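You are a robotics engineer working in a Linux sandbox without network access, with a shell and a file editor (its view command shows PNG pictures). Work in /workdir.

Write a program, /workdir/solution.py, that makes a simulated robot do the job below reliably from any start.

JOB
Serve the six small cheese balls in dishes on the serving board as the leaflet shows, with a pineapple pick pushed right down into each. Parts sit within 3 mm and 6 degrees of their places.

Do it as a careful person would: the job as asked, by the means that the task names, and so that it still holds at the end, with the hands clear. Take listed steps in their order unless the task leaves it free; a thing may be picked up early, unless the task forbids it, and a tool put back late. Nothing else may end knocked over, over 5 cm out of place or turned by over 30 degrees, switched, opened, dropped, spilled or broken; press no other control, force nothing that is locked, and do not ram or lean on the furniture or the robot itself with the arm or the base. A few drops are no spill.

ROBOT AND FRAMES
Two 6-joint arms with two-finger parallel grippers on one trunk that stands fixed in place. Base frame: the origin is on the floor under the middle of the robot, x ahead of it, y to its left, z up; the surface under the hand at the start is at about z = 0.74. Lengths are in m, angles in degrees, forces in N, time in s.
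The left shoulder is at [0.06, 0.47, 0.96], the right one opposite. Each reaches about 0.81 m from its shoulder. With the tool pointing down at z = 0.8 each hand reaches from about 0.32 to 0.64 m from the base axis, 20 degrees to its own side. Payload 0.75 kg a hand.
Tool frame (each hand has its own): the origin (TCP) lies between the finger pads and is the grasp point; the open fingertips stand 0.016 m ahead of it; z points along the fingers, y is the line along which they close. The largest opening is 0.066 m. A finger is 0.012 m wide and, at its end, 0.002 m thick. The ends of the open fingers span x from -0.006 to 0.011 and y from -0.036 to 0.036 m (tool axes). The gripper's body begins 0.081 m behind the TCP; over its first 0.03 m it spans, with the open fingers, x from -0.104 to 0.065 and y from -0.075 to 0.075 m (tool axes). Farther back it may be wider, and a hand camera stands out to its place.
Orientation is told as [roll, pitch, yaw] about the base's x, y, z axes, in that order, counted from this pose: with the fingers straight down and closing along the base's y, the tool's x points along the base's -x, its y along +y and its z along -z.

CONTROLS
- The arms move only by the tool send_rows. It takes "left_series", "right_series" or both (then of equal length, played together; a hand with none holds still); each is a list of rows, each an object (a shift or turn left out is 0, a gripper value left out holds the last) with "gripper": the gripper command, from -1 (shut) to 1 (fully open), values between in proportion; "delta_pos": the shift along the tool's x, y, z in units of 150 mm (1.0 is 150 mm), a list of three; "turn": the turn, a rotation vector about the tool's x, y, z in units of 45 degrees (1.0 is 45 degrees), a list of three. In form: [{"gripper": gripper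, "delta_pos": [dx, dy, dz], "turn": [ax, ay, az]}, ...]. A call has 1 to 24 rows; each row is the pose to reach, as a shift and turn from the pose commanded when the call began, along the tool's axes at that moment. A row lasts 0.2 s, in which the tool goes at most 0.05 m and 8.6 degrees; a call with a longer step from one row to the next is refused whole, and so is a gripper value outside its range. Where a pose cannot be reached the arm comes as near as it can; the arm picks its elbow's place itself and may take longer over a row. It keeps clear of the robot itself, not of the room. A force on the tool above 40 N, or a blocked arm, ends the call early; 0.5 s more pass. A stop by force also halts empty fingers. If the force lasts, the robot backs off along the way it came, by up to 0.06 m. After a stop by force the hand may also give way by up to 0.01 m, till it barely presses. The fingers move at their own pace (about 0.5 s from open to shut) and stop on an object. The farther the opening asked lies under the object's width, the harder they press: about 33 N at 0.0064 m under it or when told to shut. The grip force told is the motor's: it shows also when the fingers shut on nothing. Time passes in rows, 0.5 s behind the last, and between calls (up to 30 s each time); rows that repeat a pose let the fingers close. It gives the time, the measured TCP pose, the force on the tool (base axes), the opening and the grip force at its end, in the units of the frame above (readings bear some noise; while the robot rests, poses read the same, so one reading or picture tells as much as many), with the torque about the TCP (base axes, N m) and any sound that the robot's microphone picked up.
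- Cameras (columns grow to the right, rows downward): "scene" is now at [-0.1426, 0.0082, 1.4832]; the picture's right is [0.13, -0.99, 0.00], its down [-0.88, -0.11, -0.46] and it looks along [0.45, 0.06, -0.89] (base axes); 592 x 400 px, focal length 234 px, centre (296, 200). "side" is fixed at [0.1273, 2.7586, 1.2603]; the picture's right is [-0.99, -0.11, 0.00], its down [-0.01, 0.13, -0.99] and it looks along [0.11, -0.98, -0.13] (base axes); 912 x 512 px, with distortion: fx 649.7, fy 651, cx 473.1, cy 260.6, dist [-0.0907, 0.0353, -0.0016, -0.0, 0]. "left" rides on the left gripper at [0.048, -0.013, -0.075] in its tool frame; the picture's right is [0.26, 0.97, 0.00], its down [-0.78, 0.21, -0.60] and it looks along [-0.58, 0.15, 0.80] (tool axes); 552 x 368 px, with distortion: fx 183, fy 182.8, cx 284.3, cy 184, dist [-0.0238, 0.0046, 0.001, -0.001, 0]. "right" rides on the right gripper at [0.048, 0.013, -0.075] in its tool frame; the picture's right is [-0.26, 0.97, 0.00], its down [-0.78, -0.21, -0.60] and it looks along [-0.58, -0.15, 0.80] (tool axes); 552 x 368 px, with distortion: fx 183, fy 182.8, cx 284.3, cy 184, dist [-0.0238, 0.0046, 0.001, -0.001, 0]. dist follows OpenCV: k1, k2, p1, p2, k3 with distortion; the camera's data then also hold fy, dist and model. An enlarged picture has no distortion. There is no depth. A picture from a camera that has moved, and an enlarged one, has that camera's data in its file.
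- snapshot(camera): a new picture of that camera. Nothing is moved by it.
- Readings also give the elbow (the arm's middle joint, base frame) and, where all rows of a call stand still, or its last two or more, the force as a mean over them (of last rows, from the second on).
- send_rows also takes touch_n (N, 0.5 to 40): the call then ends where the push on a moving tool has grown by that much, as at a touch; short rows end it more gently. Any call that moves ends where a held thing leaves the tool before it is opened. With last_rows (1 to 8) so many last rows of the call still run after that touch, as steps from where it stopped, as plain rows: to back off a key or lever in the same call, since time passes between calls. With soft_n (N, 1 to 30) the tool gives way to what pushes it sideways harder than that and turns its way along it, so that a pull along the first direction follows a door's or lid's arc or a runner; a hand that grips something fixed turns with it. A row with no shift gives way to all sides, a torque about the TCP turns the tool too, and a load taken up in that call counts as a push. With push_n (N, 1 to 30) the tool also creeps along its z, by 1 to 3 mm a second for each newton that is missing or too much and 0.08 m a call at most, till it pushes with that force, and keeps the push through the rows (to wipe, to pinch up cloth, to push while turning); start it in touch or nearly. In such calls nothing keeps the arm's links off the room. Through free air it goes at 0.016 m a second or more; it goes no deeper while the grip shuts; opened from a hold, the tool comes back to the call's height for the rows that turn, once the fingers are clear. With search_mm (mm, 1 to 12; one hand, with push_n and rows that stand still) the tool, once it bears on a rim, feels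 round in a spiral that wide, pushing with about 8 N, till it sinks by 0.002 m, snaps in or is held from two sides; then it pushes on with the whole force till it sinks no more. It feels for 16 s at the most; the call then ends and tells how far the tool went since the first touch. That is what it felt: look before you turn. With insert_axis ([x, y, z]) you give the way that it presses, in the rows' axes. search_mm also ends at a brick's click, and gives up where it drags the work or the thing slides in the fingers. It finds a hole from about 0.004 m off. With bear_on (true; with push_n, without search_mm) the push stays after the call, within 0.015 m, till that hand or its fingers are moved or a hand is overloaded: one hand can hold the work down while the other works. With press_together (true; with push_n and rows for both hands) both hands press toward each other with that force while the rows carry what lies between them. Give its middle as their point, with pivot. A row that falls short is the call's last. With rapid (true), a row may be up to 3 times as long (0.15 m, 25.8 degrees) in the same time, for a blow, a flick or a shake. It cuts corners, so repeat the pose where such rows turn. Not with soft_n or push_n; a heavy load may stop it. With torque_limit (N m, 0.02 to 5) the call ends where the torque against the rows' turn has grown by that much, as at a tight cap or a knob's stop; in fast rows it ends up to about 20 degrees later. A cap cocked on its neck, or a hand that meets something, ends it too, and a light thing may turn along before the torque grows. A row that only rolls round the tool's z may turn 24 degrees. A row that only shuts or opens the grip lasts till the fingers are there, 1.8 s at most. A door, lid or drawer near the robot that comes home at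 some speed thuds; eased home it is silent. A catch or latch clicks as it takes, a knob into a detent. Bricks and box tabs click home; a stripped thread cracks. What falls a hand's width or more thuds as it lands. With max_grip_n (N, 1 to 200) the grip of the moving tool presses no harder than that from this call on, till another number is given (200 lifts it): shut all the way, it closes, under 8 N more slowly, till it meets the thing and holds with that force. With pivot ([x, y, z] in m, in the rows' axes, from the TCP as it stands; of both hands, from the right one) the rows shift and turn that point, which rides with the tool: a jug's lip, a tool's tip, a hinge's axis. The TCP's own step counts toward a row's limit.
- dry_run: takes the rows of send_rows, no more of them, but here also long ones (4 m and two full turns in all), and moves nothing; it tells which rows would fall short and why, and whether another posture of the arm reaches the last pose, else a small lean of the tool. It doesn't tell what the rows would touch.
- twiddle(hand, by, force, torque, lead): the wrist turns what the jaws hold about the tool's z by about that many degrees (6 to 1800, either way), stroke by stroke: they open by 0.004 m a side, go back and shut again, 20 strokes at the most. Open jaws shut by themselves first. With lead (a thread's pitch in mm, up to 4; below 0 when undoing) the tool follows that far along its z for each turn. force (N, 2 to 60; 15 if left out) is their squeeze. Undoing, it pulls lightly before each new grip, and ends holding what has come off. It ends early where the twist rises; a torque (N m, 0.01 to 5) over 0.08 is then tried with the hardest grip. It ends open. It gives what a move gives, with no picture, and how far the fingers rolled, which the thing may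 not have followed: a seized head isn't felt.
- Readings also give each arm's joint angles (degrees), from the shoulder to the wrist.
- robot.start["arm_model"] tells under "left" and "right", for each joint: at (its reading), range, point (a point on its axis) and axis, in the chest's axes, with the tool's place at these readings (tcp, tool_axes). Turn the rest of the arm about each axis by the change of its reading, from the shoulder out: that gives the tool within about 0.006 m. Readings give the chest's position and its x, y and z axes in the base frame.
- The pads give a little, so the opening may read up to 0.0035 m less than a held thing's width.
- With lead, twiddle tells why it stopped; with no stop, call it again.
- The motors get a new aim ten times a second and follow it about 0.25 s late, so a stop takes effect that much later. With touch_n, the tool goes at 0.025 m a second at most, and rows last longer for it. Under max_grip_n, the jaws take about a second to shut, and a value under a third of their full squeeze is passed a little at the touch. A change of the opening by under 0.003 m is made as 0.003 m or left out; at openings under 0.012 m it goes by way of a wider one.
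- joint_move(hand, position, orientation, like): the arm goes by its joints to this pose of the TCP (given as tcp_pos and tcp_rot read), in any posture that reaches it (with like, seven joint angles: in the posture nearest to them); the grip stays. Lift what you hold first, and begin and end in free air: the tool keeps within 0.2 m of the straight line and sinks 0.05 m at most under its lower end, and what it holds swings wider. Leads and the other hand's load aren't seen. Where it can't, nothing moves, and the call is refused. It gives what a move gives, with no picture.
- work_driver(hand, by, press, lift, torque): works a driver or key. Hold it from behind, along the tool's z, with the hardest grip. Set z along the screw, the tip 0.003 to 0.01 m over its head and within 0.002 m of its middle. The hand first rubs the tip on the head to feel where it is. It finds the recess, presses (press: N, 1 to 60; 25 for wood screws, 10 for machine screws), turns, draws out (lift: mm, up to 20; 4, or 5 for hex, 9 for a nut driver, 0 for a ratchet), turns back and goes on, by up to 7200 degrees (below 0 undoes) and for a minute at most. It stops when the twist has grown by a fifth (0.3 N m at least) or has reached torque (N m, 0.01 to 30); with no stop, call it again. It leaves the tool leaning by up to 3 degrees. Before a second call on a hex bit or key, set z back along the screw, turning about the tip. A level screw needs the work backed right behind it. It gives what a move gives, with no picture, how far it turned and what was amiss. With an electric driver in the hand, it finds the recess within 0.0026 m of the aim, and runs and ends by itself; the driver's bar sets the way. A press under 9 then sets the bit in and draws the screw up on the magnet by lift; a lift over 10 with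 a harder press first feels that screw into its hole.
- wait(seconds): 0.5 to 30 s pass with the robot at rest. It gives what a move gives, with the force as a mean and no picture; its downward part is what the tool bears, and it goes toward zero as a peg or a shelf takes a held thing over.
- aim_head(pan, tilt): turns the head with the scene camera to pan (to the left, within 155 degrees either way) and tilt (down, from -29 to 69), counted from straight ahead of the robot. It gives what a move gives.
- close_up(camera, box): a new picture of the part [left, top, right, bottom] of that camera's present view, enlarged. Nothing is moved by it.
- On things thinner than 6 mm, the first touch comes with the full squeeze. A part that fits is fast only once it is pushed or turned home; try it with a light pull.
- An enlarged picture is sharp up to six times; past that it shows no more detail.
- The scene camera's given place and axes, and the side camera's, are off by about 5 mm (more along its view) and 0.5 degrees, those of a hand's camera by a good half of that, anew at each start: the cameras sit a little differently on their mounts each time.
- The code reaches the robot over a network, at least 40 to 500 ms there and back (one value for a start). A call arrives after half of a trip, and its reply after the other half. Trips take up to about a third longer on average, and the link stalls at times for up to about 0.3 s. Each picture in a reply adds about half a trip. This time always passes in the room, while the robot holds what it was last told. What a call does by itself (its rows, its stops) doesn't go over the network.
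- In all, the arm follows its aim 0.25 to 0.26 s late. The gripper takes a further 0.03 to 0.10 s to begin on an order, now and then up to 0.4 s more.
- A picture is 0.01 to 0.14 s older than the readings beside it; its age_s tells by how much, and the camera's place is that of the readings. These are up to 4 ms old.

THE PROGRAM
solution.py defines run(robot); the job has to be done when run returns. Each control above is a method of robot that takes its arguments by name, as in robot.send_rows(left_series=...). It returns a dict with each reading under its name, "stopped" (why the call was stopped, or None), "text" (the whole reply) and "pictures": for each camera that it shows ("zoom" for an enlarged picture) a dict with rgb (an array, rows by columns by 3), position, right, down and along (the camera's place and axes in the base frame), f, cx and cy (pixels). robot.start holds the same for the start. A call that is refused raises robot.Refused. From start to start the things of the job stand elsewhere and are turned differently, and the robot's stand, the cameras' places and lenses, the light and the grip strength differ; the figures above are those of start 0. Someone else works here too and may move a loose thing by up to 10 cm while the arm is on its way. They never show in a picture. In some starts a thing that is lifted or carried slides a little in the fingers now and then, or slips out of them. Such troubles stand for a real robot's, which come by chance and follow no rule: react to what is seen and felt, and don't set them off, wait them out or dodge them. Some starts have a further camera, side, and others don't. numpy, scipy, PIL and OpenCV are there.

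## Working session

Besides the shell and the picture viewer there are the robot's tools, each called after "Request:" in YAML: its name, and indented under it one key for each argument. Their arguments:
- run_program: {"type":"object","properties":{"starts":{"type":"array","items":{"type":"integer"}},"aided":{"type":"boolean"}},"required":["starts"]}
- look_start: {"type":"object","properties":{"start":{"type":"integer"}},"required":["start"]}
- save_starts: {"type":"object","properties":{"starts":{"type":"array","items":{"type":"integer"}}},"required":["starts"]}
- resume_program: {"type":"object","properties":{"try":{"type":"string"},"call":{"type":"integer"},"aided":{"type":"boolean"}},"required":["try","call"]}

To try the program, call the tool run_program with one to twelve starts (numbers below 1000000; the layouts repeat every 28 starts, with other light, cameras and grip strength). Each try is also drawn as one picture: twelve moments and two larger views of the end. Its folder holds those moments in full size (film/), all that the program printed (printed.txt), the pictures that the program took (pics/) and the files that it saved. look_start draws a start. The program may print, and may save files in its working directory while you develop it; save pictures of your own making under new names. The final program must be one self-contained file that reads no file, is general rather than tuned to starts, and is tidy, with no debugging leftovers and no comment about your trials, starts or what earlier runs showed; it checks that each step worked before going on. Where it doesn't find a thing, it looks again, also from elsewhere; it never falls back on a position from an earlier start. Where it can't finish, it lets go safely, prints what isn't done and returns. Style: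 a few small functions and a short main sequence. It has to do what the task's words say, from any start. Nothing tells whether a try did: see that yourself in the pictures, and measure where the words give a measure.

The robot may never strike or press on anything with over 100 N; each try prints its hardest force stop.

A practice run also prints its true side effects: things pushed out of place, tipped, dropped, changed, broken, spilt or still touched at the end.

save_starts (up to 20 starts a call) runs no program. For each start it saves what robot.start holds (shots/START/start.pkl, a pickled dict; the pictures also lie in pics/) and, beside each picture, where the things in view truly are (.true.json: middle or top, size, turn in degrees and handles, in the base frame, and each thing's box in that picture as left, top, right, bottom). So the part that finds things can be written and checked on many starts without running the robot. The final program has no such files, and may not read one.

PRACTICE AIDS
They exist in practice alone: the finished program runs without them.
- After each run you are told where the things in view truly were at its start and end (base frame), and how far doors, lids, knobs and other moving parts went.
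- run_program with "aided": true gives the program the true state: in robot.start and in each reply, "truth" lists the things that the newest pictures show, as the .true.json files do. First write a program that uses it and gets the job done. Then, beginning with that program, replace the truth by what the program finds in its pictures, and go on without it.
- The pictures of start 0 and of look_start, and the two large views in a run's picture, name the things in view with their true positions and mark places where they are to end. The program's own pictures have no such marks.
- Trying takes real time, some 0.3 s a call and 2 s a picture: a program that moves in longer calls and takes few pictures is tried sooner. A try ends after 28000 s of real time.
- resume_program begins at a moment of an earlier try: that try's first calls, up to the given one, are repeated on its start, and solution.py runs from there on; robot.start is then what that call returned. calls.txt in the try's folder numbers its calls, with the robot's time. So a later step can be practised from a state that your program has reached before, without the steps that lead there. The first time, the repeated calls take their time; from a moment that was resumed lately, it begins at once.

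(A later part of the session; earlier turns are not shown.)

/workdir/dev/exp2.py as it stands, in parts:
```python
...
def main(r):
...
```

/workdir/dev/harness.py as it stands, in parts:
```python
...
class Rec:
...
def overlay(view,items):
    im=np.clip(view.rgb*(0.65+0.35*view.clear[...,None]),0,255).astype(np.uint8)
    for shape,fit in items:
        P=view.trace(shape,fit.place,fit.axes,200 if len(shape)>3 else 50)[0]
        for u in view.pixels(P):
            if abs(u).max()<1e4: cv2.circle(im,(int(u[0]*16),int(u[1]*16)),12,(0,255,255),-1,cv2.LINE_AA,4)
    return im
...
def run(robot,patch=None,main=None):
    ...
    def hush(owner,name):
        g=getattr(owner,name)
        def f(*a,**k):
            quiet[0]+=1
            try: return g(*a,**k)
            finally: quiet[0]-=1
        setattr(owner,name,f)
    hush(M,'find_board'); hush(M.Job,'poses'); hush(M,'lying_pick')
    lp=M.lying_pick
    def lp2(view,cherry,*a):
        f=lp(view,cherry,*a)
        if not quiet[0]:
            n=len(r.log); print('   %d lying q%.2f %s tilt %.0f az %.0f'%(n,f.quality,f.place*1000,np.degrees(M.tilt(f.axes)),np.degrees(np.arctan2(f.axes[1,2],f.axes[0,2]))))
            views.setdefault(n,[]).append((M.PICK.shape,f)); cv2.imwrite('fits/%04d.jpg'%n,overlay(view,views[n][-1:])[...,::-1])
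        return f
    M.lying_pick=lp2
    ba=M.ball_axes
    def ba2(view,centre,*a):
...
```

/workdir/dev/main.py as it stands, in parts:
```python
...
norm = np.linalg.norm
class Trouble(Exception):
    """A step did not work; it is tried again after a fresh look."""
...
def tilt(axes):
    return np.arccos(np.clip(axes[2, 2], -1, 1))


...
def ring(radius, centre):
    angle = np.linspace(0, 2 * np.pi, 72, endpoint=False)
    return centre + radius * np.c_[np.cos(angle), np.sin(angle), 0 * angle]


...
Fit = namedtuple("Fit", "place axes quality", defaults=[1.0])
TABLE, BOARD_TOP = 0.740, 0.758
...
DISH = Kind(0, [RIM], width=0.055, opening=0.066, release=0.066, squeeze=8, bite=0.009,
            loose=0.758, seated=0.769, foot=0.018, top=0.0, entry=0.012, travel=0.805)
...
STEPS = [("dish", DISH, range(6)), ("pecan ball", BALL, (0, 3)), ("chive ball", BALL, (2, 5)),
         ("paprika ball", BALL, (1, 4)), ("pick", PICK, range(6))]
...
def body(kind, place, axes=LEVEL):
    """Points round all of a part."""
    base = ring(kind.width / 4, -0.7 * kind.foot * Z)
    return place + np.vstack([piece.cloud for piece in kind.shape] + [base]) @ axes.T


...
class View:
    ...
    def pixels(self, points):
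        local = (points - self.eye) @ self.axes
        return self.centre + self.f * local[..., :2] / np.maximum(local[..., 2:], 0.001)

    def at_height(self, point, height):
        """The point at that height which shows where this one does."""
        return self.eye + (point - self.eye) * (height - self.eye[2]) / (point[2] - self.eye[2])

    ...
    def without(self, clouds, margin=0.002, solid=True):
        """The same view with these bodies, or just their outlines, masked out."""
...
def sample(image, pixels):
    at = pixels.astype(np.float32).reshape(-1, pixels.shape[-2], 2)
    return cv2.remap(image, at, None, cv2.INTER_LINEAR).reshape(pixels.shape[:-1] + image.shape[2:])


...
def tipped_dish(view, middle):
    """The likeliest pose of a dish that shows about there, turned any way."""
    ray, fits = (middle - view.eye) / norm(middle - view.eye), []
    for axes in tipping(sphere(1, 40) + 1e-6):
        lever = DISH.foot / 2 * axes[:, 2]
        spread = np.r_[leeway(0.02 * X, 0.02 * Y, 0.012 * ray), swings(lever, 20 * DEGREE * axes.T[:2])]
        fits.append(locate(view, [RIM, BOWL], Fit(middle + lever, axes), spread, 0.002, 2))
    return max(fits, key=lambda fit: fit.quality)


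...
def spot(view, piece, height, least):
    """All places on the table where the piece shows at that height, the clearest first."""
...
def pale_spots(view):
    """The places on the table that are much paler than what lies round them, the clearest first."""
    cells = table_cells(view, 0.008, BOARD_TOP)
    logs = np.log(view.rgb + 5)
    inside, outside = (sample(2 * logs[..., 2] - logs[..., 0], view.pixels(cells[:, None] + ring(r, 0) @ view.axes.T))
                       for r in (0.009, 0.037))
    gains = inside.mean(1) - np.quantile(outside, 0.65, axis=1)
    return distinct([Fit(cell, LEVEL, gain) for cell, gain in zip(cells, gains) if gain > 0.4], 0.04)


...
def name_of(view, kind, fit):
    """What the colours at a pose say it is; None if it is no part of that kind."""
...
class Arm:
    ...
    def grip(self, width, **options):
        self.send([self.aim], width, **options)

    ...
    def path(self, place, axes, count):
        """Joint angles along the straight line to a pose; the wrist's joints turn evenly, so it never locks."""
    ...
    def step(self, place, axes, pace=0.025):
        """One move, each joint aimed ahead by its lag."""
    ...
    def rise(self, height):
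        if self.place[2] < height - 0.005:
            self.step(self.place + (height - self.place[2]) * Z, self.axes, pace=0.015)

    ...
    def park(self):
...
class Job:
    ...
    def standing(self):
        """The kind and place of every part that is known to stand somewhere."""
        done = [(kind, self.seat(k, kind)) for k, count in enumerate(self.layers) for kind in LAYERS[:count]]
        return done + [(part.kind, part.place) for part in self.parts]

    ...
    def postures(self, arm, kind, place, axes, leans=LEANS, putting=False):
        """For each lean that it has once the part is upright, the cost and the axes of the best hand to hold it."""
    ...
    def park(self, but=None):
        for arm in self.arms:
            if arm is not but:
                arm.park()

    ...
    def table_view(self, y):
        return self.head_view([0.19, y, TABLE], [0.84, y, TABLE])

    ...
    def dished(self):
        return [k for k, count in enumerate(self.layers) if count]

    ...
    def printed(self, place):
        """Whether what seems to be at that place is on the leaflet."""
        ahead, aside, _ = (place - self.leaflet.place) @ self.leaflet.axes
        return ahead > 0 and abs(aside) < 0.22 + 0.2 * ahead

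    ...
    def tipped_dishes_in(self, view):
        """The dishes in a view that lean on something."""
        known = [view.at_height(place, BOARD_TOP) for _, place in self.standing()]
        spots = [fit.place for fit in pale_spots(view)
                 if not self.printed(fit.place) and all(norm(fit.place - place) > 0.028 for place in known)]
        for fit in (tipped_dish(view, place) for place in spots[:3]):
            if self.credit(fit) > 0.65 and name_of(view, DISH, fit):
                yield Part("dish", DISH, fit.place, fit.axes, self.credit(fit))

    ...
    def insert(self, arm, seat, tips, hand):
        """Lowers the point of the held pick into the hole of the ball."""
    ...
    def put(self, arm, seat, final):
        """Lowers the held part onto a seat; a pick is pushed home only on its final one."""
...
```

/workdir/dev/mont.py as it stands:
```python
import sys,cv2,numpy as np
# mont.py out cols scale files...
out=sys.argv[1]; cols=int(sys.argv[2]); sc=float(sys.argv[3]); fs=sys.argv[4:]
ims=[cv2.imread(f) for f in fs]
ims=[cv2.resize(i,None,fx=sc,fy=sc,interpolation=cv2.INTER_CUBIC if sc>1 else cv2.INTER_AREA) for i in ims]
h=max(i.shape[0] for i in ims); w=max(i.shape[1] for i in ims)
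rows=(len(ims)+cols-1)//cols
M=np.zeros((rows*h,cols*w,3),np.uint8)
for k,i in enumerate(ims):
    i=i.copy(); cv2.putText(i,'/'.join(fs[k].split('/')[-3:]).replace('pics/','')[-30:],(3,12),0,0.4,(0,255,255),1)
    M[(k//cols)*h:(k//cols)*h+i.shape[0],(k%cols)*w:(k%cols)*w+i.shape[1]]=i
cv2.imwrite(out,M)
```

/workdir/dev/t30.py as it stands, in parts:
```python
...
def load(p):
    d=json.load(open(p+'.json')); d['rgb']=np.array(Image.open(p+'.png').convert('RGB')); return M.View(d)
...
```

```bash
cd /workdir; python3 - <<'EOF'
p='dev/main.py'; s=open(p).read()
def rep(a,b):
    global s
    assert s.count(a)==1,(s.count(a),a); s=s.replace(a,b)
rep('''    logs = np.log(view.rgb + 5)
    inside, outside = (sample(2 * logs[..., 2] - logs[..., 0], view.pixels(cells[:, None] + ring(r, 0) @ view.axes.T))
                       for r in (0.009, 0.037))
    gains = inside.mean(1) - np.quantile(outside, 0.65, axis=1)
''','''    pallor = view.clear * np.log((view.rgb[..., 2] + 5)**2 / (view.rgb[..., 0] + 5))
    inside, outside = (sample(pallor, view.pixels(cells[:, None] + ring(r, 0) @ view.axes.T)) for r in (0.009, 0.037))
    gains = inside.mean(1) - np.quantile(outside, 0.85, axis=1)
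''')
rep('''        known = [view.at_height(place, BOARD_TOP) for _, place in self.standing()]
        spots = [fit.place for fit in pale_spots(view)
                 if not self.printed(fit.place) and all(norm(fit.place - place) > 0.028 for place in known)]
        for fit in (tipped_dish(view, place) for place in spots[:3]):
''','''        view = view.without([body(kind, place) for kind, place in self.standing()], 0.004)
        spots = [fit.place for fit in pale_spots(view) if not self.printed(fit.place)]
        for fit in (tipped_dish(view, place) for place in spots[:3]):
''')
rep('''Fit(middle + lever, axes), spread, 0.002, 2))
    return max(fits, key=lambda fit: fit.quality)
''','''Fit(middle + lever, axes), spread, 0.002, 2))
    return max(fits, key=lambda fit: fit.quality - 0.05 * tilt(fit.axes))
''')
rep('''    """The likeliest pose of a dish that shows about there, turned any way."""''','''    """The likeliest pose of a dish that shows about there, turned any way; in doubt, the less tipped one."""''')
open(p,'w').write(s)
EOF
awk 'length>120' dev/main.py
cat > dev/t31.py <<'EOF'
import sys,time; sys.path.insert(0,'/workdir/dev')
import numpy as np, main as M
from t30 import load
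P='runs/023_start214/pics/'
for n in (249,250,252,257,262,276):
    v=load(P+'%03d_zoom'%n); t0=time.time()
    D=[f for f in M.spot(v,M.RIM,0.769,0.6) if M.name_of(v,M.DISH,f) and f.place[1]<0.15]
    v=v.without([M.body(M.DISH,f.place) for f in D],0.004)
    F=M.pale_spots(v)
    print(n,len(D),' | '.join('%.2f %s'%(f.quality,(f.place*1e3).round()[:2]) for f in F))
    if n in (249,):
      for g in F[:3]:
        f=M.tipped_dish(v,g.place); print('    q%.2f %s t%d a%d'%(f.quality,(f.place*1e3).round(),np.degrees(M.tilt(f.axes)),np.degrees(np.arctan2(f.axes[1,2],f.axes[0,2]))),M.name_of(v,M.DISH,f))
EOF
python3 dev/t31.py; for f in runs/022_start*/out.txt; do awk '/choose.*dish/{c=1;n=0} c&&/ rim q/{n++; q=$3; if(n==3){print substr(q,2); c=0}}' $f; done | sort -n | head -12 | tr '\n' ' '
```

```text
249 5 3.56 [448.  70.] | 1.12 [488. 182.]
    q0.53 [435.  68. 763.] t58 a-69 None
    q0.86 [488. 189. 764.] t41 a31 dish
250 3 1.76 [400.  70.] | 0.87 [ 296. -338.] | 0.51 [360.  70.] | 0.45 [656.  86.] | 0.41 [ 352. -130.]
252 0 1.61 [408.  14.] | 1.61 [456. 134.] | 1.07 [480. 182.] | 0.72 [200. -50.] | 0.62 [200.   6.] | 0.54 [680. -66.]
257 0 1.32 [ 824. -242.] | 0.99 [400. -10.] | 0.71 [ 224. -458.] | 0.70 [368.  70.] | 0.52 [ 328. -378.] | 0.48 [ 256. -234.] | 0.44 [280.  14.]
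262 5 1.12 [424.  78.] | 0.80 [ 304. -154.] | 0.74 [ 248. -162.] | 0.73 [ 296. -290.] | 0.55 [ 464. -530.] | 0.51 [672. 526.]
276 2 1.44 [432.  14.] | 0.90 [472. 174.] | 0.81 [880. 550.] | 0.51 [656. 126.] | 0.47 [680. 518.] | 0.41 [ 832. -170.]
0.99 0.99 0.99 0.99 0.99 0.99 0.99 0.99 0.99 0.99 0.99 0.99 
```

```bash
cd /workdir; python3 - <<'EOF'
p='dev/main.py'; s=open(p).read()
def rep(a,b):
    global s
    assert s.count(a)==1,(s.count(a),a); s=s.replace(a,b)
rep('''    gains = inside.mean(1) - np.quantile(outside, 0.85, axis=1)
''','''    gains = inside.mean(1) - np.maximum(np.quantile(outside, 0.85, axis=1), np.median(inside))
''')
open(p,'w').write(s)
p='dev/harness.py'; s=open(p).read()
rep('''    lp=M.lying_pick
''','''    hush(M,'tipped_dish'); td=M.tipped_dish
    def td2(view,*a):
        f=td(view,*a); n=len(r.log); print('   %d tipped q%.2f %s tilt %.0f az %.0f'%(n,f.quality,f.place*1000,np.degrees(M.tilt(f.axes)),np.degrees(np.arctan2(f.axes[1,2],f.axes[0,2]))))
        views.setdefault(n,[]).append(([M.RIM,M.BOWL],f)); cv2.imwrite('fits/%04d.jpg'%n,overlay(view,views[n][-1:])[...,::-1])
        return f
    M.tipped_dish=td2
    lp=M.lying_pick
''')
s+='''
def dish_drops(most=7,after=2):
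    """dishes only, let fall again and again over the board"""
    def patch(M,r):
        M.STEPS[:]=[('dish',M.DISH,range(6))]; M.Job.review=lambda j:None
        rng=np.random.default_rng(int(abs(r.start['left_tcp_pos'][1])*1e5)+int(r.start['left_tcp_pos'][0]*1e4)); put=M.Job.put; drops=[0]; rest=[0]
        def p(j,arm,seat,final):
            rest[0]+=1
            if len(j.dished())>=after and drops[0]<most and rng.random()<0.65 and j.troubles<2:
                for _ in range(100):
                    at=j.board.place+j.board.axes@(rng.uniform(-1,1,3)*[0.14,0.095,0]); at[2]=M.DISH.seated
                    (c,),(hand,)=j.postures(arm,M.DISH,at,j.board.axes,[arm.lean],True)
                    if c<20: break
                at[2]=M.DISH.travel; drops[0]+=1
                j.park(but=arm); arm.rise(M.DISH.travel); arm.step(at,hand); arm.load=None; arm.grip(0.066)
                j.park(); j.table_view(0.03)
                T=min((t for t in r.truth if 'dish' in t['name']),key=lambda t:M.norm((np.array(t['centre'])-at)*[1,1,.01])-0.03*(t['centre'][2]>.762 or t['tilt']>5))
                print('DROP %d at %s -> %s tilt %s board %s'%(len(r.log),at*1000,np.array(T['centre'])*1000,T['tilt'],((np.array(T['centre'])-j.board.place)@j.board.axes*1000).round()))
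                j.troubles=0; raise M.Trouble('dropped on purpose')
            return put(j,arm,seat,final)
        M.Job.put=p
    return patch
'''
open(p,'w').write(s)
EOF
cat > solution.py <<'EOF'
import sys; sys.path.insert(0,'/workdir/dev')
import harness
def run(robot): harness.run(robot,harness.dish_drops())
EOF
python3 dev/t31.py | head -3
```

```text
249 5 0.99 [480. 190.]
    q0.86 [488. 188. 765.] t42 a30 dish
250 3 1.41 [400.  70.] | 0.87 [ 296. -338.] | 0.45 [656.  86.] | 0.41 [ 352. -130.]
```

Request:
run_program:
  starts: [0,2,6,8,9,13,18,22]
  aided: true

```text
start 0: the program ran to its end; ended at 996 s after 438 calls; force stops 0; side effects: none; picture: runs/024_start0/film.png
truly, at the start (base frame, m): serving board middle [0.341, 0.031, 0.749], turned -96.0 degrees; tasting dish middle [0.263, 0.339, 0.749], turned -157.0 degrees; pecan cheese ball middle [0.304, -0.242, 0.762], turned -88.0 degrees; tasting dish middle [0.313, 0.243, 0.749], turned -76.0 degrees; chive cheese ball middle [0.376, -0.239, 0.762], turned -88.0 degrees; tasting dish middle [0.444, 0.366, 0.749], turned 106.0 degrees; paprika cheese ball middle [0.306, -0.31, 0.762], turned -88.0 degrees; tasting dish middle [0.408, 0.241, 0.749], turned -96.0 degrees; paprika cheese ball middle [0.309, -0.378, 0.762], turned -88.0 degrees; tasting dish middle [0.659, 0.32, 0.749], turned 166.0 degrees; pecan cheese ball middle [0.381, -0.375, 0.762], turned -88.0 degrees; tasting dish middle [0.547, 0.132, 0.749], turned -150.0 degrees; chive cheese ball middle [0.378, -0.307, 0.762], turned -88.0 degrees; pineapple pick middle [0.496, -0.225, 0.775], turned -100.0 degrees; pineapple pick middle [0.488, -0.27, 0.775], turned -100.0 degrees; pineapple pick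 middle [0.48, -0.314, 0.775], turned -100.0 degrees
truly, at the end (base frame, m): serving board middle [0.341, 0.032, 0.749], turned -96.0 degrees; tasting dish middle [0.373, -0.02, 0.76], turned -123.0 degrees; pecan cheese ball middle [0.304, -0.242, 0.762], turned -88.0 degrees; tasting dish middle [0.304, 0.064, 0.76], turned -102.0 degrees; chive cheese ball middle [0.376, -0.239, 0.762], turned -88.0 degrees; tasting dish middle [0.38, 0.057, 0.76], turned 179.0 degrees; paprika cheese ball middle [0.306, -0.31, 0.762], turned -88.0 degrees; tasting dish middle [0.298, -0.011, 0.76], turned -142.0 degrees; paprika cheese ball middle [0.309, -0.378, 0.762], turned -88.0 degrees; tasting dish middle [0.388, 0.135, 0.76], turned -170.0 degrees; pecan cheese ball middle [0.381, -0.375, 0.762], turned -88.0 degrees; tasting dish middle [0.312, 0.143, 0.76], turned -136.0 degrees; chive cheese ball middle [0.378, -0.307, 0.762], turned -88.0 degrees; pineapple pick middle [0.496, -0.225, 0.775], turned -100.0 degrees; pineapple pick middle [0.488, -0.27, 0.775], turned -100.0 degrees; pineapple pick middle [0.48, -0.314, 0.775], turned -100.0 degrees

start 2: the program ran to its end; ended at 1677 s after 484 calls; force stops 0; side effects: pecan mill leaflet was pushed out of place; picture: runs/024_start2/film.png
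truly, at the start (base frame, m): serving board middle [0.45, 0.07, 0.749], turned 0.0 degrees; tasting dish middle [0.286, 0.372, 0.749], turned -61.0 degrees; pecan cheese ball middle [0.327, -0.2, 0.762], turned -91.0 degrees; tasting dish middle [0.288, 0.215, 0.749], turned 163.0 degrees; chive cheese ball middle [0.399, -0.202, 0.762], turned -91.0 degrees; tasting dish middle [0.406, 0.443, 0.749], turned 170.0 degrees; paprika cheese ball middle [0.326, -0.268, 0.762], turned -91.0 degrees; tasting dish middle [0.404, 0.294, 0.749], turned -5.0 degrees; paprika cheese ball middle [0.324, -0.336, 0.762], turned -91.0 degrees; tasting dish middle [0.507, 0.427, 0.749], turned -107.0 degrees; pecan cheese ball middle [0.396, -0.338, 0.762], turned -91.0 degrees; tasting dish middle [0.591, 0.21, 0.749], turned -29.0 degrees; chive cheese ball middle [0.398, -0.27, 0.762], turned -91.0 degrees; pineapple pick middle [0.558, -0.113, 0.775], turned -101.0 degrees; pineapple pick middle [0.549, -0.158, 0.775], turned -101.0 degrees; pineapple pick middle [0.54, -0.202, 0.775], turned -101.0 degrees
truly, at the end (base frame, m): serving board middle [0.45, 0.07, 0.749], turned 0.0 degrees; tasting dish middle [0.497, 0.108, 0.76], turned 8.0 degrees; pecan cheese ball middle [0.327, -0.2, 0.762], turned -91.0 degrees; tasting dish middle [0.343, 0.032, 0.772], turned -170.0 degrees; chive cheese ball middle [0.399, -0.202, 0.762], turned -91.0 degrees; tasting dish middle [0.342, 0.032, 0.76], turned 160.0 degrees; paprika cheese ball middle [0.326, -0.268, 0.762], turned -91.0 degrees; tasting dish middle [0.497, 0.033, 0.76], turned 25.0 degrees; paprika cheese ball middle [0.324, -0.336, 0.762], turned -91.0 degrees; tasting dish middle [0.42, 0.109, 0.76], turned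 -167.0 degrees; pecan cheese ball middle [0.396, -0.338, 0.762], turned -91.0 degrees; tasting dish middle [0.343, 0.109, 0.76], turned -28.0 degrees; chive cheese ball middle [0.398, -0.27, 0.762], turned -91.0 degrees; pineapple pick middle [0.558, -0.113, 0.775], turned -101.0 degrees; pineapple pick middle [0.549, -0.158, 0.775], turned -101.0 degrees; pineapple pick middle [0.54, -0.202, 0.775], turned -101.0 degrees

start 6: the program ran to its end; ended at 3278 s after 932 calls; force stops 0; side effects: none; picture: runs/024_start6/film.png
truly, at the start (base frame, m): serving board middle [0.419, 0.028, 0.749], turned 152.0 degrees; tasting dish middle [0.297, 0.417, 0.749], turned -88.0 degrees; pecan cheese ball middle [0.335, -0.169, 0.762], turned -87.0 degrees; tasting dish middle [0.305, 0.322, 0.749], turned 162.0 degrees; chive cheese ball middle [0.406, -0.165, 0.762], turned -87.0 degrees; tasting dish middle [0.45, 0.406, 0.749], turned 33.0 degrees; paprika cheese ball middle [0.339, -0.237, 0.762], turned -87.0 degrees; tasting dish middle [0.386, 0.235, 0.749], turned 84.0 degrees; paprika cheese ball middle [0.343, -0.304, 0.762], turned -87.0 degrees; tasting dish middle [0.579, 0.362, 0.749], turned 45.0 degrees; pecan cheese ball middle [0.414, -0.3, 0.762], turned -87.0 degrees; tasting dish middle [0.496, 0.255, 0.749], turned 40.0 degrees; chive cheese ball middle [0.41, -0.232, 0.762], turned -87.0 degrees; pineapple pick middle [0.513, -0.195, 0.775], turned -72.0 degrees; pineapple pick middle [0.527, -0.237, 0.775], turned -72.0 degrees; pineapple pick middle [0.541, -0.28, 0.775], turned -72.0 degrees
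truly, at the end (base frame, m): serving board middle [0.419, 0.028, 0.749], turned 152.0 degrees; tasting dish middle [0.297, 0.417, 0.749], turned -88.0 degrees; pecan cheese ball middle [0.335, -0.169, 0.762], turned -87.0 degrees; tasting dish middle [0.359, 0.015, 0.76], turned -155.0 degrees; chive cheese ball middle [0.406, -0.165, 0.762], turned -87.0 degrees; tasting dish middle [0.295, -0.009, 0.76], turned -4.0 degrees; paprika cheese ball middle [0.339, -0.237, 0.762], turned -87.0 degrees; tasting dish middle [0.427, -0.019, 0.76], turned 107.0 degrees; paprika cheese ball middle [0.343, -0.304, 0.762], turned -87.0 degrees; tasting dish middle [0.497, -0.056, 0.76], turned -25.0 degrees; pecan cheese ball middle [0.414, -0.3, 0.762], turned -87.0 degrees; tasting dish middle [0.532, 0.012, 0.76], turned 53.0 degrees; chive cheese ball middle [0.41, -0.232, 0.762], turned -87.0 degrees; pineapple pick middle [0.513, -0.195, 0.775], turned -72.0 degrees; pineapple pick middle [0.527, -0.237, 0.775], turned -72.0 degrees; pineapple pick middle [0.541, -0.28, 0.775], turned -72.0 degrees

start 8: the program ran to its end; ended at 1980 s after 437 calls; force stops 0; side effects: bites dish2 on the floor; picture: runs/024_start8/film.png
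truly, at the start (base frame, m): serving board middle [0.502, 0.052, 0.749], turned -34.0 degrees; tasting dish middle [0.421, 0.411, 0.749], turned 61.0 degrees; pecan cheese ball middle [0.453, -0.199, 0.762], turned -116.0 degrees; tasting dish middle [0.41, 0.289, 0.749], turned 132.0 degrees; chive cheese ball middle [0.517, -0.231, 0.762], turned -116.0 degrees; tasting dish middle [0.529, 0.419, 0.749], turned -157.0 degrees; paprika cheese ball middle [0.422, -0.26, 0.762], turned -116.0 degrees; tasting dish middle [0.515, 0.304, 0.749], turned -92.0 degrees; paprika cheese ball middle [0.392, -0.321, 0.762], turned -116.0 degrees; tasting dish middle [0.746, 0.291, 0.749], turned -159.0 degrees; pecan cheese ball middle [0.457, -0.353, 0.762], turned -116.0 degrees; tasting dish middle [0.628, 0.322, 0.749], turned 58.0 degrees; chive cheese ball middle [0.487, -0.292, 0.762], turned -116.0 degrees; pineapple pick middle [0.651, -0.156, 0.775], turned -101.0 degrees; pineapple pick middle [0.643, -0.2, 0.775], turned -101.0 degrees; pineapple pick middle [0.634, -0.245, 0.775], turned -101.0 degrees
truly, at the end (base frame, m): serving board middle [0.502, 0.052, 0.749], turned -34.0 degrees; tasting dish middle [0.391, 0.081, 0.76], turned 56.0 degrees; pecan cheese ball middle [0.453, -0.199, 0.762], turned -116.0 degrees; tasting dish middle [0.455, 0.039, 0.76], turned 28.0 degrees; chive cheese ball middle [0.517, -0.231, 0.762], turned -116.0 degrees; tasting dish middle [0.317, 0.204, 0.009], turned -111.0 degrees; paprika cheese ball middle [0.441, -0.284, 0.762], turned -116.0 degrees; tasting dish middle [0.563, 0.056, 0.76], turned -86.0 degrees; paprika cheese ball middle [0.392, -0.321, 0.762], turned -116.0 degrees; tasting dish middle [0.433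, 0.146, 0.76], turned 138.0 degrees; pecan cheese ball middle [0.457, -0.353, 0.762], turned -116.0 degrees; tasting dish middle [0.521, -0.006, 0.76], turned 45.0 degrees; chive cheese ball middle [0.487, -0.292, 0.762], turned -116.0 degrees; pineapple pick middle [0.651, -0.156, 0.775], turned -101.0 degrees; pineapple pick middle [0.643, -0.2, 0.775], turned -101.0 degrees; pineapple pick middle [0.634, -0.245, 0.775], turned -101.0 degrees

start 9: the program ran to its end; ended at 903 s after 411 calls; force stops 0; side effects: none; picture: runs/024_start9/film.png
truly, at the start (base frame, m): serving board middle [0.376, 0.029, 0.749], turned -101.0 degrees; tasting dish middle [0.266, 0.461, 0.749], turned 127.0 degrees; pecan cheese ball middle [0.272, -0.249, 0.762], turned -65.0 degrees; tasting dish middle [0.307, 0.308, 0.749], turned 60.0 degrees; chive cheese ball middle [0.338, -0.219, 0.762], turned -65.0 degrees; tasting dish middle [0.369, 0.4, 0.749], turned 28.0 degrees; paprika cheese ball middle [0.301, -0.311, 0.762], turned -65.0 degrees; tasting dish middle [0.415, 0.257, 0.749], turned -9.0 degrees; paprika cheese ball middle [0.329, -0.373, 0.762], turned -65.0 degrees; tasting dish middle [0.499, 0.384, 0.749], turned -38.0 degrees; pecan cheese ball middle [0.395, -0.342, 0.762], turned -65.0 degrees; tasting dish middle [0.722, 0.293, 0.749], turned 145.0 degrees; chive cheese ball middle [0.366, -0.281, 0.762], turned -65.0 degrees; pineapple pick middle [0.604, -0.161, 0.775], turned -93.0 degrees; pineapple pick middle [0.602, -0.206, 0.775], turned -93.0 degrees; pineapple pick middle [0.6, -0.251, 0.775], turned -93.0 degrees
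truly, at the end (base frame, m): serving board middle [0.378, 0.029, 0.749], turned -102.0 degrees; tasting dish middle [0.42, 0.05, 0.76], turned 132.0 degrees; pecan cheese ball middle [0.272, -0.249, 0.762], turned -65.0 degrees; tasting dish middle [0.405, -0.024, 0.76], turned 111.0 degrees; chive cheese ball middle [0.338, -0.219, 0.762], turned -65.0 degrees; tasting dish middle [0.437, 0.127, 0.76], turned -32.0 degrees; paprika cheese ball middle [0.301, -0.311, 0.762], turned -65.0 degrees; tasting dish middle [0.346, 0.066, 0.76], turned -91.0 degrees; paprika cheese ball middle [0.329, -0.373, 0.762], turned -65.0 degrees; tasting dish middle [0.361, 0.145, 0.76], turned -68.0 degrees; pecan cheese ball middle [0.395, -0.342, 0.762], turned -65.0 degrees; tasting dish middle [0.33, -0.01, 0.76], turned 177.0 degrees; chive cheese ball middle [0.366, -0.281, 0.762], turned -65.0 degrees; pineapple pick middle [0.604, -0.161, 0.775], turned -93.0 degrees; pineapple pick middle [0.602, -0.206, 0.775], turned -93.0 degrees; pineapple pick middle [0.6, -0.251, 0.775], turned -93.0 degrees

start 13: the program ran to its end; ended at 1848 s after 476 calls; force stops 0; side effects: none; picture: runs/024_start13/film.png
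truly, at the start (base frame, m): serving board middle [0.528, 0.038, 0.749], turned -26.0 degrees; tasting dish middle [0.501, 0.329, 0.749], turned 118.0 degrees; pecan cheese ball middle [0.453, -0.197, 0.762], turned -118.0 degrees; tasting dish middle [0.401, 0.274, 0.749], turned -90.0 degrees; chive cheese ball middle [0.517, -0.23, 0.762], turned -118.0 degrees; tasting dish middle [0.553, 0.424, 0.749], turned -89.0 degrees; paprika cheese ball middle [0.421, -0.257, 0.762], turned -118.0 degrees; tasting dish middle [0.584, 0.237, 0.749], turned -177.0 degrees; paprika cheese ball middle [0.389, -0.317, 0.762], turned -118.0 degrees; tasting dish middle [0.608, 0.323, 0.749], turned -92.0 degrees; pecan cheese ball middle [0.453, -0.35, 0.762], turned -118.0 degrees; tasting dish middle [0.719, 0.323, 0.749], turned 9.0 degrees; chive cheese ball middle [0.485, -0.29, 0.762], turned -118.0 degrees; pineapple pick middle [0.635, -0.188, 0.775], turned -89.0 degrees; pineapple pick middle [0.636, -0.233, 0.775], turned -89.0 degrees; pineapple pick middle [0.636, -0.278, 0.775], turned -89.0 degrees
truly, at the end (base frame, m): serving board middle [0.53, 0.04, 0.749], turned -26.0 degrees; tasting dish middle [0.414, 0.053, 0.773], turned 64.0 degrees; pecan cheese ball middle [0.453, -0.197, 0.762], turned -118.0 degrees; tasting dish middle [0.519, 0.088, 0.76], turned -58.0 degrees; chive cheese ball middle [0.517, -0.23, 0.762], turned -118.0 degrees; tasting dish middle [0.416, 0.053, 0.76], turned 13.0 degrees; paprika cheese ball middle [0.421, -0.257, 0.762], turned -118.0 degrees; tasting dish middle [0.591, 0.053, 0.76], turned 148.0 degrees; paprika cheese ball middle [0.389, -0.317, 0.762], turned -118.0 degrees; tasting dish middle [0.494,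 0.031, 0.765], turned -58.0 degrees; pecan cheese ball middle [0.453, -0.35, 0.762], turned -118.0 degrees; tasting dish middle [0.558, -0.015, 0.76], turned -29.0 degrees; chive cheese ball middle [0.485, -0.29, 0.762], turned -118.0 degrees; pineapple pick middle [0.635, -0.188, 0.775], turned -89.0 degrees; pineapple pick middle [0.636, -0.233, 0.775], turned -89.0 degrees; pineapple pick middle [0.636, -0.278, 0.775], turned -89.0 degrees

start 18: the program ran to its end; ended at 1255 s after 515 calls; force stops 0; side effects: none; picture: runs/024_start18/film.png
truly, at the start (base frame, m): serving board middle [0.419, 0.061, 0.749], turned 32.0 degrees; tasting dish middle [0.249, 0.355, 0.749], turned 7.0 degrees; pecan cheese ball middle [0.27, -0.192, 0.762], turned -71.0 degrees; tasting dish middle [0.346, 0.277, 0.749], turned -78.0 degrees; chive cheese ball middle [0.338, -0.168, 0.762], turned -71.0 degrees; tasting dish middle [0.374, 0.421, 0.749], turned 165.0 degrees; paprika cheese ball middle [0.292, -0.256, 0.762], turned -71.0 degrees; tasting dish middle [0.436, 0.301, 0.749], turned -24.0 degrees; paprika cheese ball middle [0.314, -0.321, 0.762], turned -71.0 degrees; tasting dish middle [0.589, 0.389, 0.749], turned 45.0 degrees; pecan cheese ball middle [0.382, -0.297, 0.762], turned -71.0 degrees; tasting dish middle [0.62, 0.275, 0.749], turned -25.0 degrees; chive cheese ball middle [0.36, -0.233, 0.762], turned -71.0 degrees; pineapple pick middle [0.559, -0.134, 0.775], turned -111.0 degrees; pineapple pick middle [0.543, -0.176, 0.775], turned -111.0 degrees; pineapple pick middle [0.527, -0.218, 0.775], turned -111.0 degrees
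truly, at the end (base frame, m): serving board middle [0.418, 0.063, 0.749], turned 33.0 degrees; tasting dish middle [0.348, -0.026, 0.76], turned -152.0 degrees; pecan cheese ball middle [0.27, -0.192, 0.762], turned -71.0 degrees; tasting dish middle [0.373, 0.079, 0.76], turned -179.0 degrees; chive cheese ball middle [0.338, -0.168, 0.762], turned -71.0 degrees; tasting dish middle [0.479, 0.056, 0.76], turned 75.0 degrees; paprika cheese ball middle [0.292, -0.256, 0.762], turned -71.0 degrees; tasting dish middle [0.412, 0.016, 0.76], turned -40.0 degrees; paprika cheese ball middle [0.314, -0.321, 0.762], turned -71.0 degrees; tasting dish middle [0.306, 0.038, 0.76], turned -43.0 degrees; pecan cheese ball middle [0.382, -0.297, 0.762], turned -71.0 degrees; tasting dish middle [0.438, 0.12, 0.76], turned -52.0 degrees; chive cheese ball middle [0.36, -0.233, 0.762], turned -71.0 degrees; pineapple pick middle [0.559, -0.134, 0.775], turned -111.0 degrees; pineapple pick middle [0.543, -0.176, 0.775], turned -111.0 degrees; pineapple pick middle [0.527, -0.218, 0.775], turned -111.0 degrees

start 22: the program ran to its end; ended at 836 s after 350 calls; force stops 0; side effects: none; picture: runs/024_start22/film.png
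truly, at the start (base frame, m): serving board middle [0.393, 0.074, 0.749], turned -169.0 degrees; tasting dish middle [0.246, 0.447, 0.749], turned 62.0 degrees; pecan cheese ball middle [0.251, -0.173, 0.762], turned -71.0 degrees; tasting dish middle [0.267, 0.253, 0.749], turned -105.0 degrees; chive cheese ball middle [0.319, -0.15, 0.762], turned -71.0 degrees; tasting dish middle [0.312, 0.354, 0.749], turned -118.0 degrees; paprika cheese ball middle [0.273, -0.237, 0.762], turned -71.0 degrees; tasting dish middle [0.348, 0.233, 0.749], turned -98.0 degrees; paprika cheese ball middle [0.295, -0.302, 0.762], turned -71.0 degrees; tasting dish middle [0.432, 0.505, 0.749], turned 43.0 degrees; pecan cheese ball middle [0.363, -0.279, 0.762], turned -71.0 degrees; tasting dish middle [0.413, 0.356, 0.749], turned 113.0 degrees; chive cheese ball middle [0.341, -0.214, 0.762], turned -71.0 degrees; pineapple pick middle [0.458, -0.165, 0.775], turned -83.0 degrees; pineapple pick middle [0.464, -0.21, 0.775], turned -83.0 degrees; pineapple pick middle [0.469, -0.254, 0.775], turned -83.0 degrees
truly, at the end (base frame, m): serving board middle [0.396, 0.073, 0.749], turned -169.0 degrees; tasting dish middle [0.495, 0.133, 0.76], turned 23.0 degrees; pecan cheese ball middle [0.251, -0.173, 0.762], turned -71.0 degrees; tasting dish middle [0.357, 0.026, 0.76], turned -85.0 degrees; chive cheese ball middle [0.319, -0.15, 0.762], turned -71.0 degrees; tasting dish middle [0.433, 0.042, 0.76], turned -116.0 degrees; paprika cheese ball middle [0.273, -0.237, 0.762], turned -71.0 degrees; tasting dish middle [0.418, 0.116, 0.76], turned -149.0 degrees; paprika cheese ball middle [0.295, -0.302, 0.762], turned -71.0 degrees; tasting dish middle [0.342, 0.101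, 0.76], turned 3.0 degrees; pecan cheese ball middle [0.363, -0.279, 0.762], turned -71.0 degrees; tasting dish middle [0.51, 0.058, 0.76], turned -79.0 degrees; chive cheese ball middle [0.341, -0.214, 0.762], turned -71.0 degrees; pineapple pick middle [0.458, -0.165, 0.775], turned -83.0 degrees; pineapple pick middle [0.464, -0.21, 0.775], turned -83.0 degrees; pineapple pick middle [0.469, -0.254, 0.775], turned -83.0 degrees
```

```bash
cd /workdir; for s in 0 2 6 8 9 13 18 22; do echo "== $s"; grep -E '^DROP|^Trouble|END|Not done|All six|Traceback' runs/024_start$s/out.txt | grep -v 'on purpose' | sed -E 's/ +/ /g; s/\.[0-9]?//g' | uniq -c | cut -c6-110; done
```

```text
== 0
 1 DROP 113 at [362 44 805 ] -> [372 58 764] tilt 15 board [ 4 28 6]
 7 Trouble: the fingers missed the dish
 1 DROP 332 at [269 24 805 ] -> [273 23 773] tilt 22 board [ 50 -68 15]
 1 All six are served
 1 END calls 438 sim 995 real 914
== 2
 1 DROP 160 at [451 31 805 ] -> [431 31 765] tilt 16 board [ 11 -43 7]
 1 DROP 181 at [356 24 805 ] -> [342 34 760] tilt 0 board [-78 -41 2]
 1 DROP 205 at [305 164 805 ] -> [306 167 758] tilt 35 board [-114 92 0]
 1 DROP 228 at [382 111 805 ] -> [386 84 773] tilt 22 board [-34 9 15]
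 1 DROP 249 at [329 23 805 ] -> [343 32 772] tilt 6 board [-76 -45 13]
 1 Trouble: the dish is not where it was seen
 2 Trouble: no hand can bring the dish to its seat
 1 Trouble: no dish is found
 1 Trouble: no hand can bring the dish to its seat
 1 Trouble: the dish is not where it was seen
 3 Trouble: no hand can bring the dish to its seat
 1 Not done: dish on 1 seats, and what follows
 1 END calls 484 sim 1677 real 2109
== 6
 1 DROP 136 at [295 -11 805 ] -> [295 -9 760] tilt 51 board [122 82 2]
 1 Not done: dish on 2 seats, and what follows
 1 END calls 932 sim 3277 real 2841
== 8
 1 DROP 117 at [319 68 805 ] -> [317 204 9] tilt 0 board [-208 29 -749]
 1 Trouble: the dish is not where it was seen
 2 Trouble: no hand can bring the dish to its seat
 1 Trouble: the dish is not where it was seen
 1 Trouble: no dish is found
 1 Trouble: no hand can bring the dish to its seat
 1 Trouble: the dish is not where it was seen
 2 Trouble: no hand can bring the dish to its seat
 1 Not done: dish on 1 seats, and what follows
 1 END calls 437 sim 1979 real 2648
== 9
 1 DROP 113 at [459 21 805 ] -> [470 27 759] tilt 43 board [ 6 96 1]
 1 Trouble: the fingers missed the dish
 1 DROP 227 at [427 34 805 ] -> [420 51 760] tilt 0 board [-9 40 2]
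 1 DROP 250 at [409 -25 805 ] -> [406 -24 773] tilt 10 board [68 41 14]
 1 DROP 271 at [392 97 805 ] -> [393 104 767] tilt 0 board [-55 3 9]
 1 DROP 293 at [457 49 805 ] -> [460 59 767] tilt 0 board [-23 78 9]
 1 DROP 314 at [355 89 805 ] -> [372 97 773] tilt 23 board [-44 -16 15]
 1 DROP 338 at [320 47 805 ] -> [313 35 772] tilt 19 board [ 28 -60 14]
 1 Trouble: stopped in row 11 (left hand): the held thing left the tool; the commanded pose is now the me
 1 All six are served
 1 END calls 411 sim 902 real 917
== 13
 1 DROP 116 at [448 123 805 ] -> [444 126 766] tilt 21 board [-91 41 8]
 1 DROP 141 at [523 17 805 ] -> [518 23 767] tilt 0 board [ 23 -17 10]
 1 DROP 162 at [425 74 805 ] -> [420 81 767] tilt 0 board [-90 -10 9]
 1 Trouble: stopped in row 7 (right hand): the held thing left the tool; the commanded pose is now the me
 1 Trouble: the fingers missed the dish
 1 DROP 260 at [415 49 805 ] -> [413 53 773] tilt 12 board [-85 -40 15]
 3 Trouble: the fingers missed the dish
 1 Trouble: no hand can bring the dish to its seat
 1 Trouble: the dish is not where it was seen
 1 Trouble: no hand can bring the dish to its seat
 4 Trouble: the fingers missed the dish
 1 Not done: dish on 2 seats, and what follows
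 1 END calls 476 sim 1847 real 2330
== 18
 1 Trouble: the fingers missed the dish
 1 Trouble: stopped in row 7 (left hand): the held thing left the tool; the commanded pose is now the mea
 1 Trouble: stopped in row 6 (left hand): the held thing left the tool; the commanded pose is now the mea
 1 DROP 200 at [295 107 805 ] -> [288 107 749] tilt 0 board [-63 96 -9]
 1 Trouble: stopped in row 5 (left hand): the held thing left the tool; the commanded pose is now the mea
 1 DROP 299 at [344 -19 805 ] -> [348 -28 760] tilt 0 board [-83 -48 2]
 1 DROP 320 at [524 84 805 ] -> [533 81 759] tilt 45 board [131 -56 1]
 7 Trouble: the hand does not get there
 1 All six are served
 1 END calls 515 sim 1255 real 1394
== 22
 1 DROP 119 at [456 111 805 ] -> [454 122 773] tilt 24 board [-31 -38 15]
 1 DROP 140 at [362 57 805 ] -> [358 65 773] tilt 21 board [74 2 15]
 1 DROP 164 at [305 -13 805 ] -> [296 -8 758] tilt 36 board [148 60 -1]
 1 DROP 186 at [488 42 805 ] -> [478 48 767] tilt 0 board [-41 40 9]
 1 Trouble: stopped in row 6 (left hand): the held thing left the tool; the commanded pose is now the mea
 1 DROP 277 at [497 137 805 ] -> [490 139 764] tilt 13 board [-68 -46 6]
 1 DROP 323 at [471 141 805 ] -> [464 139 767] tilt 0 board [-42 -54 8]
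 1 All six are served
 1 END calls 350 sim 835 real 863
```

```bash
cd /workdir; F='s/ +/ /g; s/\.[0-9] / /g; s/\.[0-9]\]/]/g; s/\. / /g; s/ [0-9]+s [0-9]+s\]/]/'; echo ==6; awk '/^DROP 136/{p=1} p' runs/024_start6/out.txt | grep -v -E 'board|rim q' | head -24 | sed -E "$F" | cut -c1-150; echo ==0; awk '/^DROP 113/{p=1} p' runs/024_start0/out.txt | grep -v -E 'board' | sed -n 6,44p | sed -E "$F" | cut -c1-150; echo ==18;  awk '/^DROP 320/{p=1} p' runs/024_start18/out.txt | grep -v -E 'board|rim q' | head -22 | sed -E "$F" | cut -c1-150
```

```text
==6
Trouble: dropped on purpose
 138 fingers q0.81 d[ 4 0 -5] turn[ 0 0 -0] 
[140] survey dish(304,315,758,99) dish(296,409,758,99) dish(293,-23,758,55)
[140] choose left dish [294 -23 758.] lean 20 seat 4 goal 4
 144 grip 66 -> 65 at [292 -26 809] q [-57 -39 66 -23 55 74.]
 145 tipped q0.87 [286 -22 764] tilt 51 az -118
[145] choose right dish FALLEN50 [286 -22 764] lean -35 seat 5 goal 5
 153 grip 66 -> 66 at [286 -19 816] q [ 61 -48 82 11 39 -2.]
 154 tipped q0.98 [289 -18 767 ] tilt 9 az -145
[154] choose left dish [289 -18 767 ] lean 20 seat 5 goal 5
 162 grip 66 -> 65 at [288 -21 818] q [-58 -42 71 -21 50 62.]
 163 tipped q0.88 [286 -22 765 ] tilt 51 az -118
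[163] choose right dish FALLEN50 [286 -22 765 ] lean -35 seat 5 goal 5
 171 grip 66 -> 66 at [286 -19 815] q [ 61 -48 82 11 39 -2.]
 172 tipped q0.98 [289 -18 767 ] tilt 9 az -150
[172] choose left dish [304 315 758 ] lean 20 seat 5 goal 5
 179 grip 66 -> 65 at [306 312 809] q [-17 -75 128 -36 35 100.]
 184 go x4 miss [-2 0 -0]
 187 go x3 miss [-0 -0 0]
 188 grip 1 -> 52 at [302 310 748] q [-18 -62 130 -53 24 119.]
 197 go x2 miss [ 0 0 -0]
 199 go x2 miss [-0 -1 -0]
 200 grip 66 -> 66 at [358 4 760] q [-58 -38 76 5 33 -15.]
[203] misfit 0.24 [1, 1, 0, 1, 0, 0]
==0
[117] choose right dish [375 61 769 ] lean 25 seat 2 goal 2
 121 grip 66 -> 65 at [379 65 820] q [ 61 -32 53 -11 49 31.]
 123 rim q0.39 d[ 2 3 -2] turn[0 0 0.] | true [372 58 773.] err [ 6 7 -6] tilt 15 yaw -162.0
 123 rim q0.40 d[-0 0 -0] turn[0 0 0.] | true [372 58 773.] err [ 6 7 -7] tilt 15 yaw -162.0
 123 rim q0.83 d[ 0 -0 0] turn[ 4 13 0 ] | true [372 58 773.] err [ 7 6 -6] tilt 15 yaw -162.0
 127 go x3 miss [-0 1 -0]
 128 grip 1 -> 51 at [382 68 762] q [ 61 -26 52 -13 43 33.]
Trouble: the fingers missed the dish
 129 grip 58 -> 58 at [382 68 762] q [ 61 -26 53 -13 43 34.]
 137 fingers q0.86 d[-0 -0 1] turn[ 0 0 -0.] 
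 137 rim q1.00 d[-1 -0 0 ] turn[0 0 0.] | true [312 143 769.] err [0 2 1] tilt 0 yaw -136.0
 137 rim q1.00 d[-0 -0 0 ] turn[0 0 0.] | true [388 135 769.] err [0 3 1] tilt 0 yaw -170.0
[139] survey dish(313,246,758,99) dish(264,342,758,99) dish(446,370,758,99) dish(374,63,769,63)
[139] choose right dish [374 63 769 ] lean 15 seat 2 goal 2
 143 grip 66 -> 65 at [375 65 820] q [ 58 -26 38 2 65 1.]
 145 rim q0.46 d[ 1 4 -2] turn[0 0 0.] | true [371 60 774.] err [ 5 7 -7] tilt 16 yaw -162.0
 145 rim q0.46 d[-0 0 0] turn[0 0 0.] | true [371 60 774.] err [ 5 7 -7] tilt 16 yaw -162.0
 145 rim q0.82 d[-0 -0 -1] turn[ 4 12 0 ] | true [371 60 774.] err [ 5 7 -8] tilt 16 yaw -162.0
 147 go x1 miss [-0 -0 -0]
 148 grip 1 -> 49 at [377 69 762] q [ 58 -20 38 2 59 1.]
Trouble: the fingers missed the dish
 149 grip 56 -> 56 at [377 69 762] q [ 58 -20 38 2 59 1.]
 157 fingers q0.86 d[-0 -0 1] turn[ 0 0 -0.] 
 157 rim q1.00 d[-1 -0 0 ] turn[0 0 0.] | true [312 143 769.] err [0 2 1] tilt 0 yaw -136.0
 157 rim q1.00 d[-1 -0 0 ] turn[0 0 0.] | true [388 135 769.] err [0 3 1] tilt 0 yaw -170.0
[159] survey dish(313,246,758,99) dish(264,342,758,99) dish(446,370,758,99) dish(374,63,769,38)
[159] choose left dish [374 63 769 ] lean 15 seat 2 goal 2
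 162 grip 66 -> 65 at [374 60 819] q [-49 -46 77 -13 47 38.]
 164 rim q0.32 d[-0 -6 -1 ] turn[0 0 0.] | true [370 60 774.] err [ 4 -3 -6.] tilt 16 yaw -162.0
 164 rim q0.34 d[-1 0 -2] turn[0 0 0.] | true [370 60 774.] err [ 2 -2 -8] tilt 16 yaw -162.0
 164 rim q0.69 d[ 1 0 -0] turn[-1 13 0 ] | true [370 60 774.] err [ 3 -2 -8] tilt 16 yaw -162.0
 164 tipped q1.00 [373 62 772] tilt 16 az -6
 166 go x1 miss [-0 0 -0]
 167 grip 1 -> 50 at [375 59 763] q [-49 -40 78 -15 40 40.]
Trouble: the fingers missed the dish
 168 grip 57 -> 57 at [375 58 764 ] q [-49 -40 78 -15 40 40.]
 175 fingers q0.87 d[-0 -0 1] turn[ 0 0 -0.] 
 175 rim q1.00 d[-1 -0 0 ] turn[0 0 0.] | true [312 143 769.] err [0 2 1] tilt 0 yaw -136.0
 175 rim q1.00 d[-0 -0 0 ] turn[0 0 0.] | true [388 135 769.] err [0 3 1] tilt 0 yaw -170.0
==18
Trouble: dropped on purpose
 322 fingers q0.83 d[ 3 -0 -4] turn[0 0 0] 
 323 tipped q0.81 [537 97 764] tilt 44 az 32
 323 tipped q0.51 [753 533 756] tilt 101 az -119
[324] survey dish_(537,96,764,81)
[324] choose left dish FALLEN43 [537 97 764] lean 50 seat 0 goal 0
 327 grip 66 -> 65 at [537 95 812] q [-39 -22 31 2 71 -65.]
 328 tipped q0.93 [537 98 764] tilt 45 az 32
 332 go x3 miss [ 1 -2 8]
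Trouble: the hand does not get there
 333 grip 72 -> 66 at [540 94 764] q [-39 -19 34 1 63 -64.]
 340 fingers q0.83 d[ 3 -0 -4] turn[0 0 0] 
 341 tipped q0.78 [537 96 764] tilt 44 az 32
 341 tipped q0.48 [754 534 756] tilt 101 az -119
[342] survey dish_(537,96,764,78)
[342] choose left dish FALLEN43 [537 96 764] lean 45 seat 0 goal 0
 345 grip 66 -> 65 at [538 94 816] q [-38 -18 23 -3 78 -61.]
 346 tipped q0.94 [536 97 764 ] tilt 45 az 32
 352 go x3 miss [ 3 -1 8]
Trouble: the hand does not get there
 353 grip 72 -> 65 at [540 95 763] q [-37 -16 28 -4 69 -60.]
 360 fingers q0.84 d[ 3 -0 -4] turn[0 0 0] 
```

```bash
cd /workdir; F='s/ +/ /g; s/\.[0-9] / /g; s/\.[0-9]\]/]/g; s/\. / /g; s/ [0-9]+s [0-9]+s\]/]/'; for s in 2 8; do echo == $s; awk '/^DROP (249|117)/{p=1} p' runs/024_start$s/out.txt | grep -E 'survey|choose|STOP' | sed -E "$F" | cut -c1-120 | head -14; done; echo; awk '/^DROP 249/{p=1} p' runs/024_start2/out.txt | grep -E 'rim q' | head -5 | sed -E "$F"; awk '/^DROP 260/{p=1} p' runs/024_start13/out.txt | grep -E 'rim q|survey' | head -6 | sed -E "$F"; ls runs/024_start2/fits | sed -n '/025[0-4]/p' | tr '\n' ' '; python3 dev/mont.py pics/m.png 3 0.8 runs/024_start2/fits/0251.jpg runs/024_start13/fits/0262.jpg runs/024_start6/fits/0154.jpg runs/024_start18/fits/0328.jpg runs/024_start0/fits/0164.jpg runs/024_start2/fits/0252.jpg
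```

```text
== 2
[253] survey dish(286,377,758,99)
[253] choose left dish [286 378 758 ] lean 20 seat 5 goal 5
[286] survey dish(755,519,758,47)
[286] choose left dish [755 519 758 ] lean 40 seat 2 goal 2
[313] survey dish(884,-478,758,44)
[313] choose NO MOVE
[339] survey dish(830,578,758,51)
[339] choose NO MOVE
[397] survey dish(883,-480,758,42)
[397] choose NO MOVE
[408] survey dish(669,127,758,45)
[408] choose left dish [669 127 758 ] lean 40 seat 2 goal 2
[433] survey dish(874,-538,758,45)
[433] choose NO MOVE
== 8
[121] survey dish(407,283,758,99) dish(740,287,758,99) dish(417,404,758,99)
[121] choose left dish [407 283 758 ] lean 25 seat 2 goal 2
[148] choose left dish [417 404 758 ] lean 20 seat 0 goal 0
[168] choose left dish [740 287 758 ] lean 45 seat 1 goal 1
[205] survey dish(435,-309,758,57)
[205] choose right dish [ 435 -309 758 ] lean 45 seat 3 goal 3
[236] survey dish(850,507,758,66) dish(419,-235,758,42)
[236] choose NO MOVE
[262] survey dish(850,507,758,42)
[262] choose NO MOVE
[288] survey dish(419,-234,758,42)
[288] choose right dish [ 419 -234 758 ] lean 45 seat 3 goal 3
[357] survey dish(857,506,758,68)
[357] choose NO MOVE

 251 rim q0.50 d[-0 -1 0 ] turn[0 0 0.] | true [342 32 769.] err [-3 3 3] tilt 0 yaw 160.0
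 251 rim q1.00 d[1 0 0 ] turn[0 0 0.] | true [343 109 769.] err [-2 3 3] tilt 0 yaw -28.0
 251 rim q1.00 d[0 0 0 ] turn[0 0 0.] | true [420 109 769.] err [-2 3 3] tilt 0 yaw -167.0
 251 rim q1.00 d[-0 1 0 ] turn[0 0 0.] | true [497 33 769.] err [-2 3 3] tilt 0 yaw 25.0
 257 rim q0.99 d[-3 -4 -1] turn[0 0 0.] | true [286 372 758.] err [-3 1 -1] tilt 0 yaw -61.0
 262 rim q0.60 d[-0 -0 0 ] turn[0 0 0.] | true [415 53 769.] err [ 4 -1 0] tilt 0 yaw 13.0
 262 rim q0.99 d[1 0 0 ] turn[0 0 0.] | true [558 -15 769.] err [ 3 -3 0] tilt 0 yaw -29.0
 262 rim q0.99 d[1 0 0 ] turn[0 0 0.] | true [591 53 769.] err [ 4 -3 0] tilt 0 yaw 148.0
[264] survey dish(408,273,758,99) dish(503,24,769,38)
 269 rim q0.46 d[-8 -5 -0] turn[0 0 0.] | true [492 28 774.] err [ 2 -8 -5] tilt 16 yaw -59.0
 269 rim q0.46 d[-0 0 0] turn[0 0 0.] | true [492 28 774.] err [ 2 -8 -5] tilt 16 yaw -59.0
0251.jpg 0252.jpg 0253.jpg 
```

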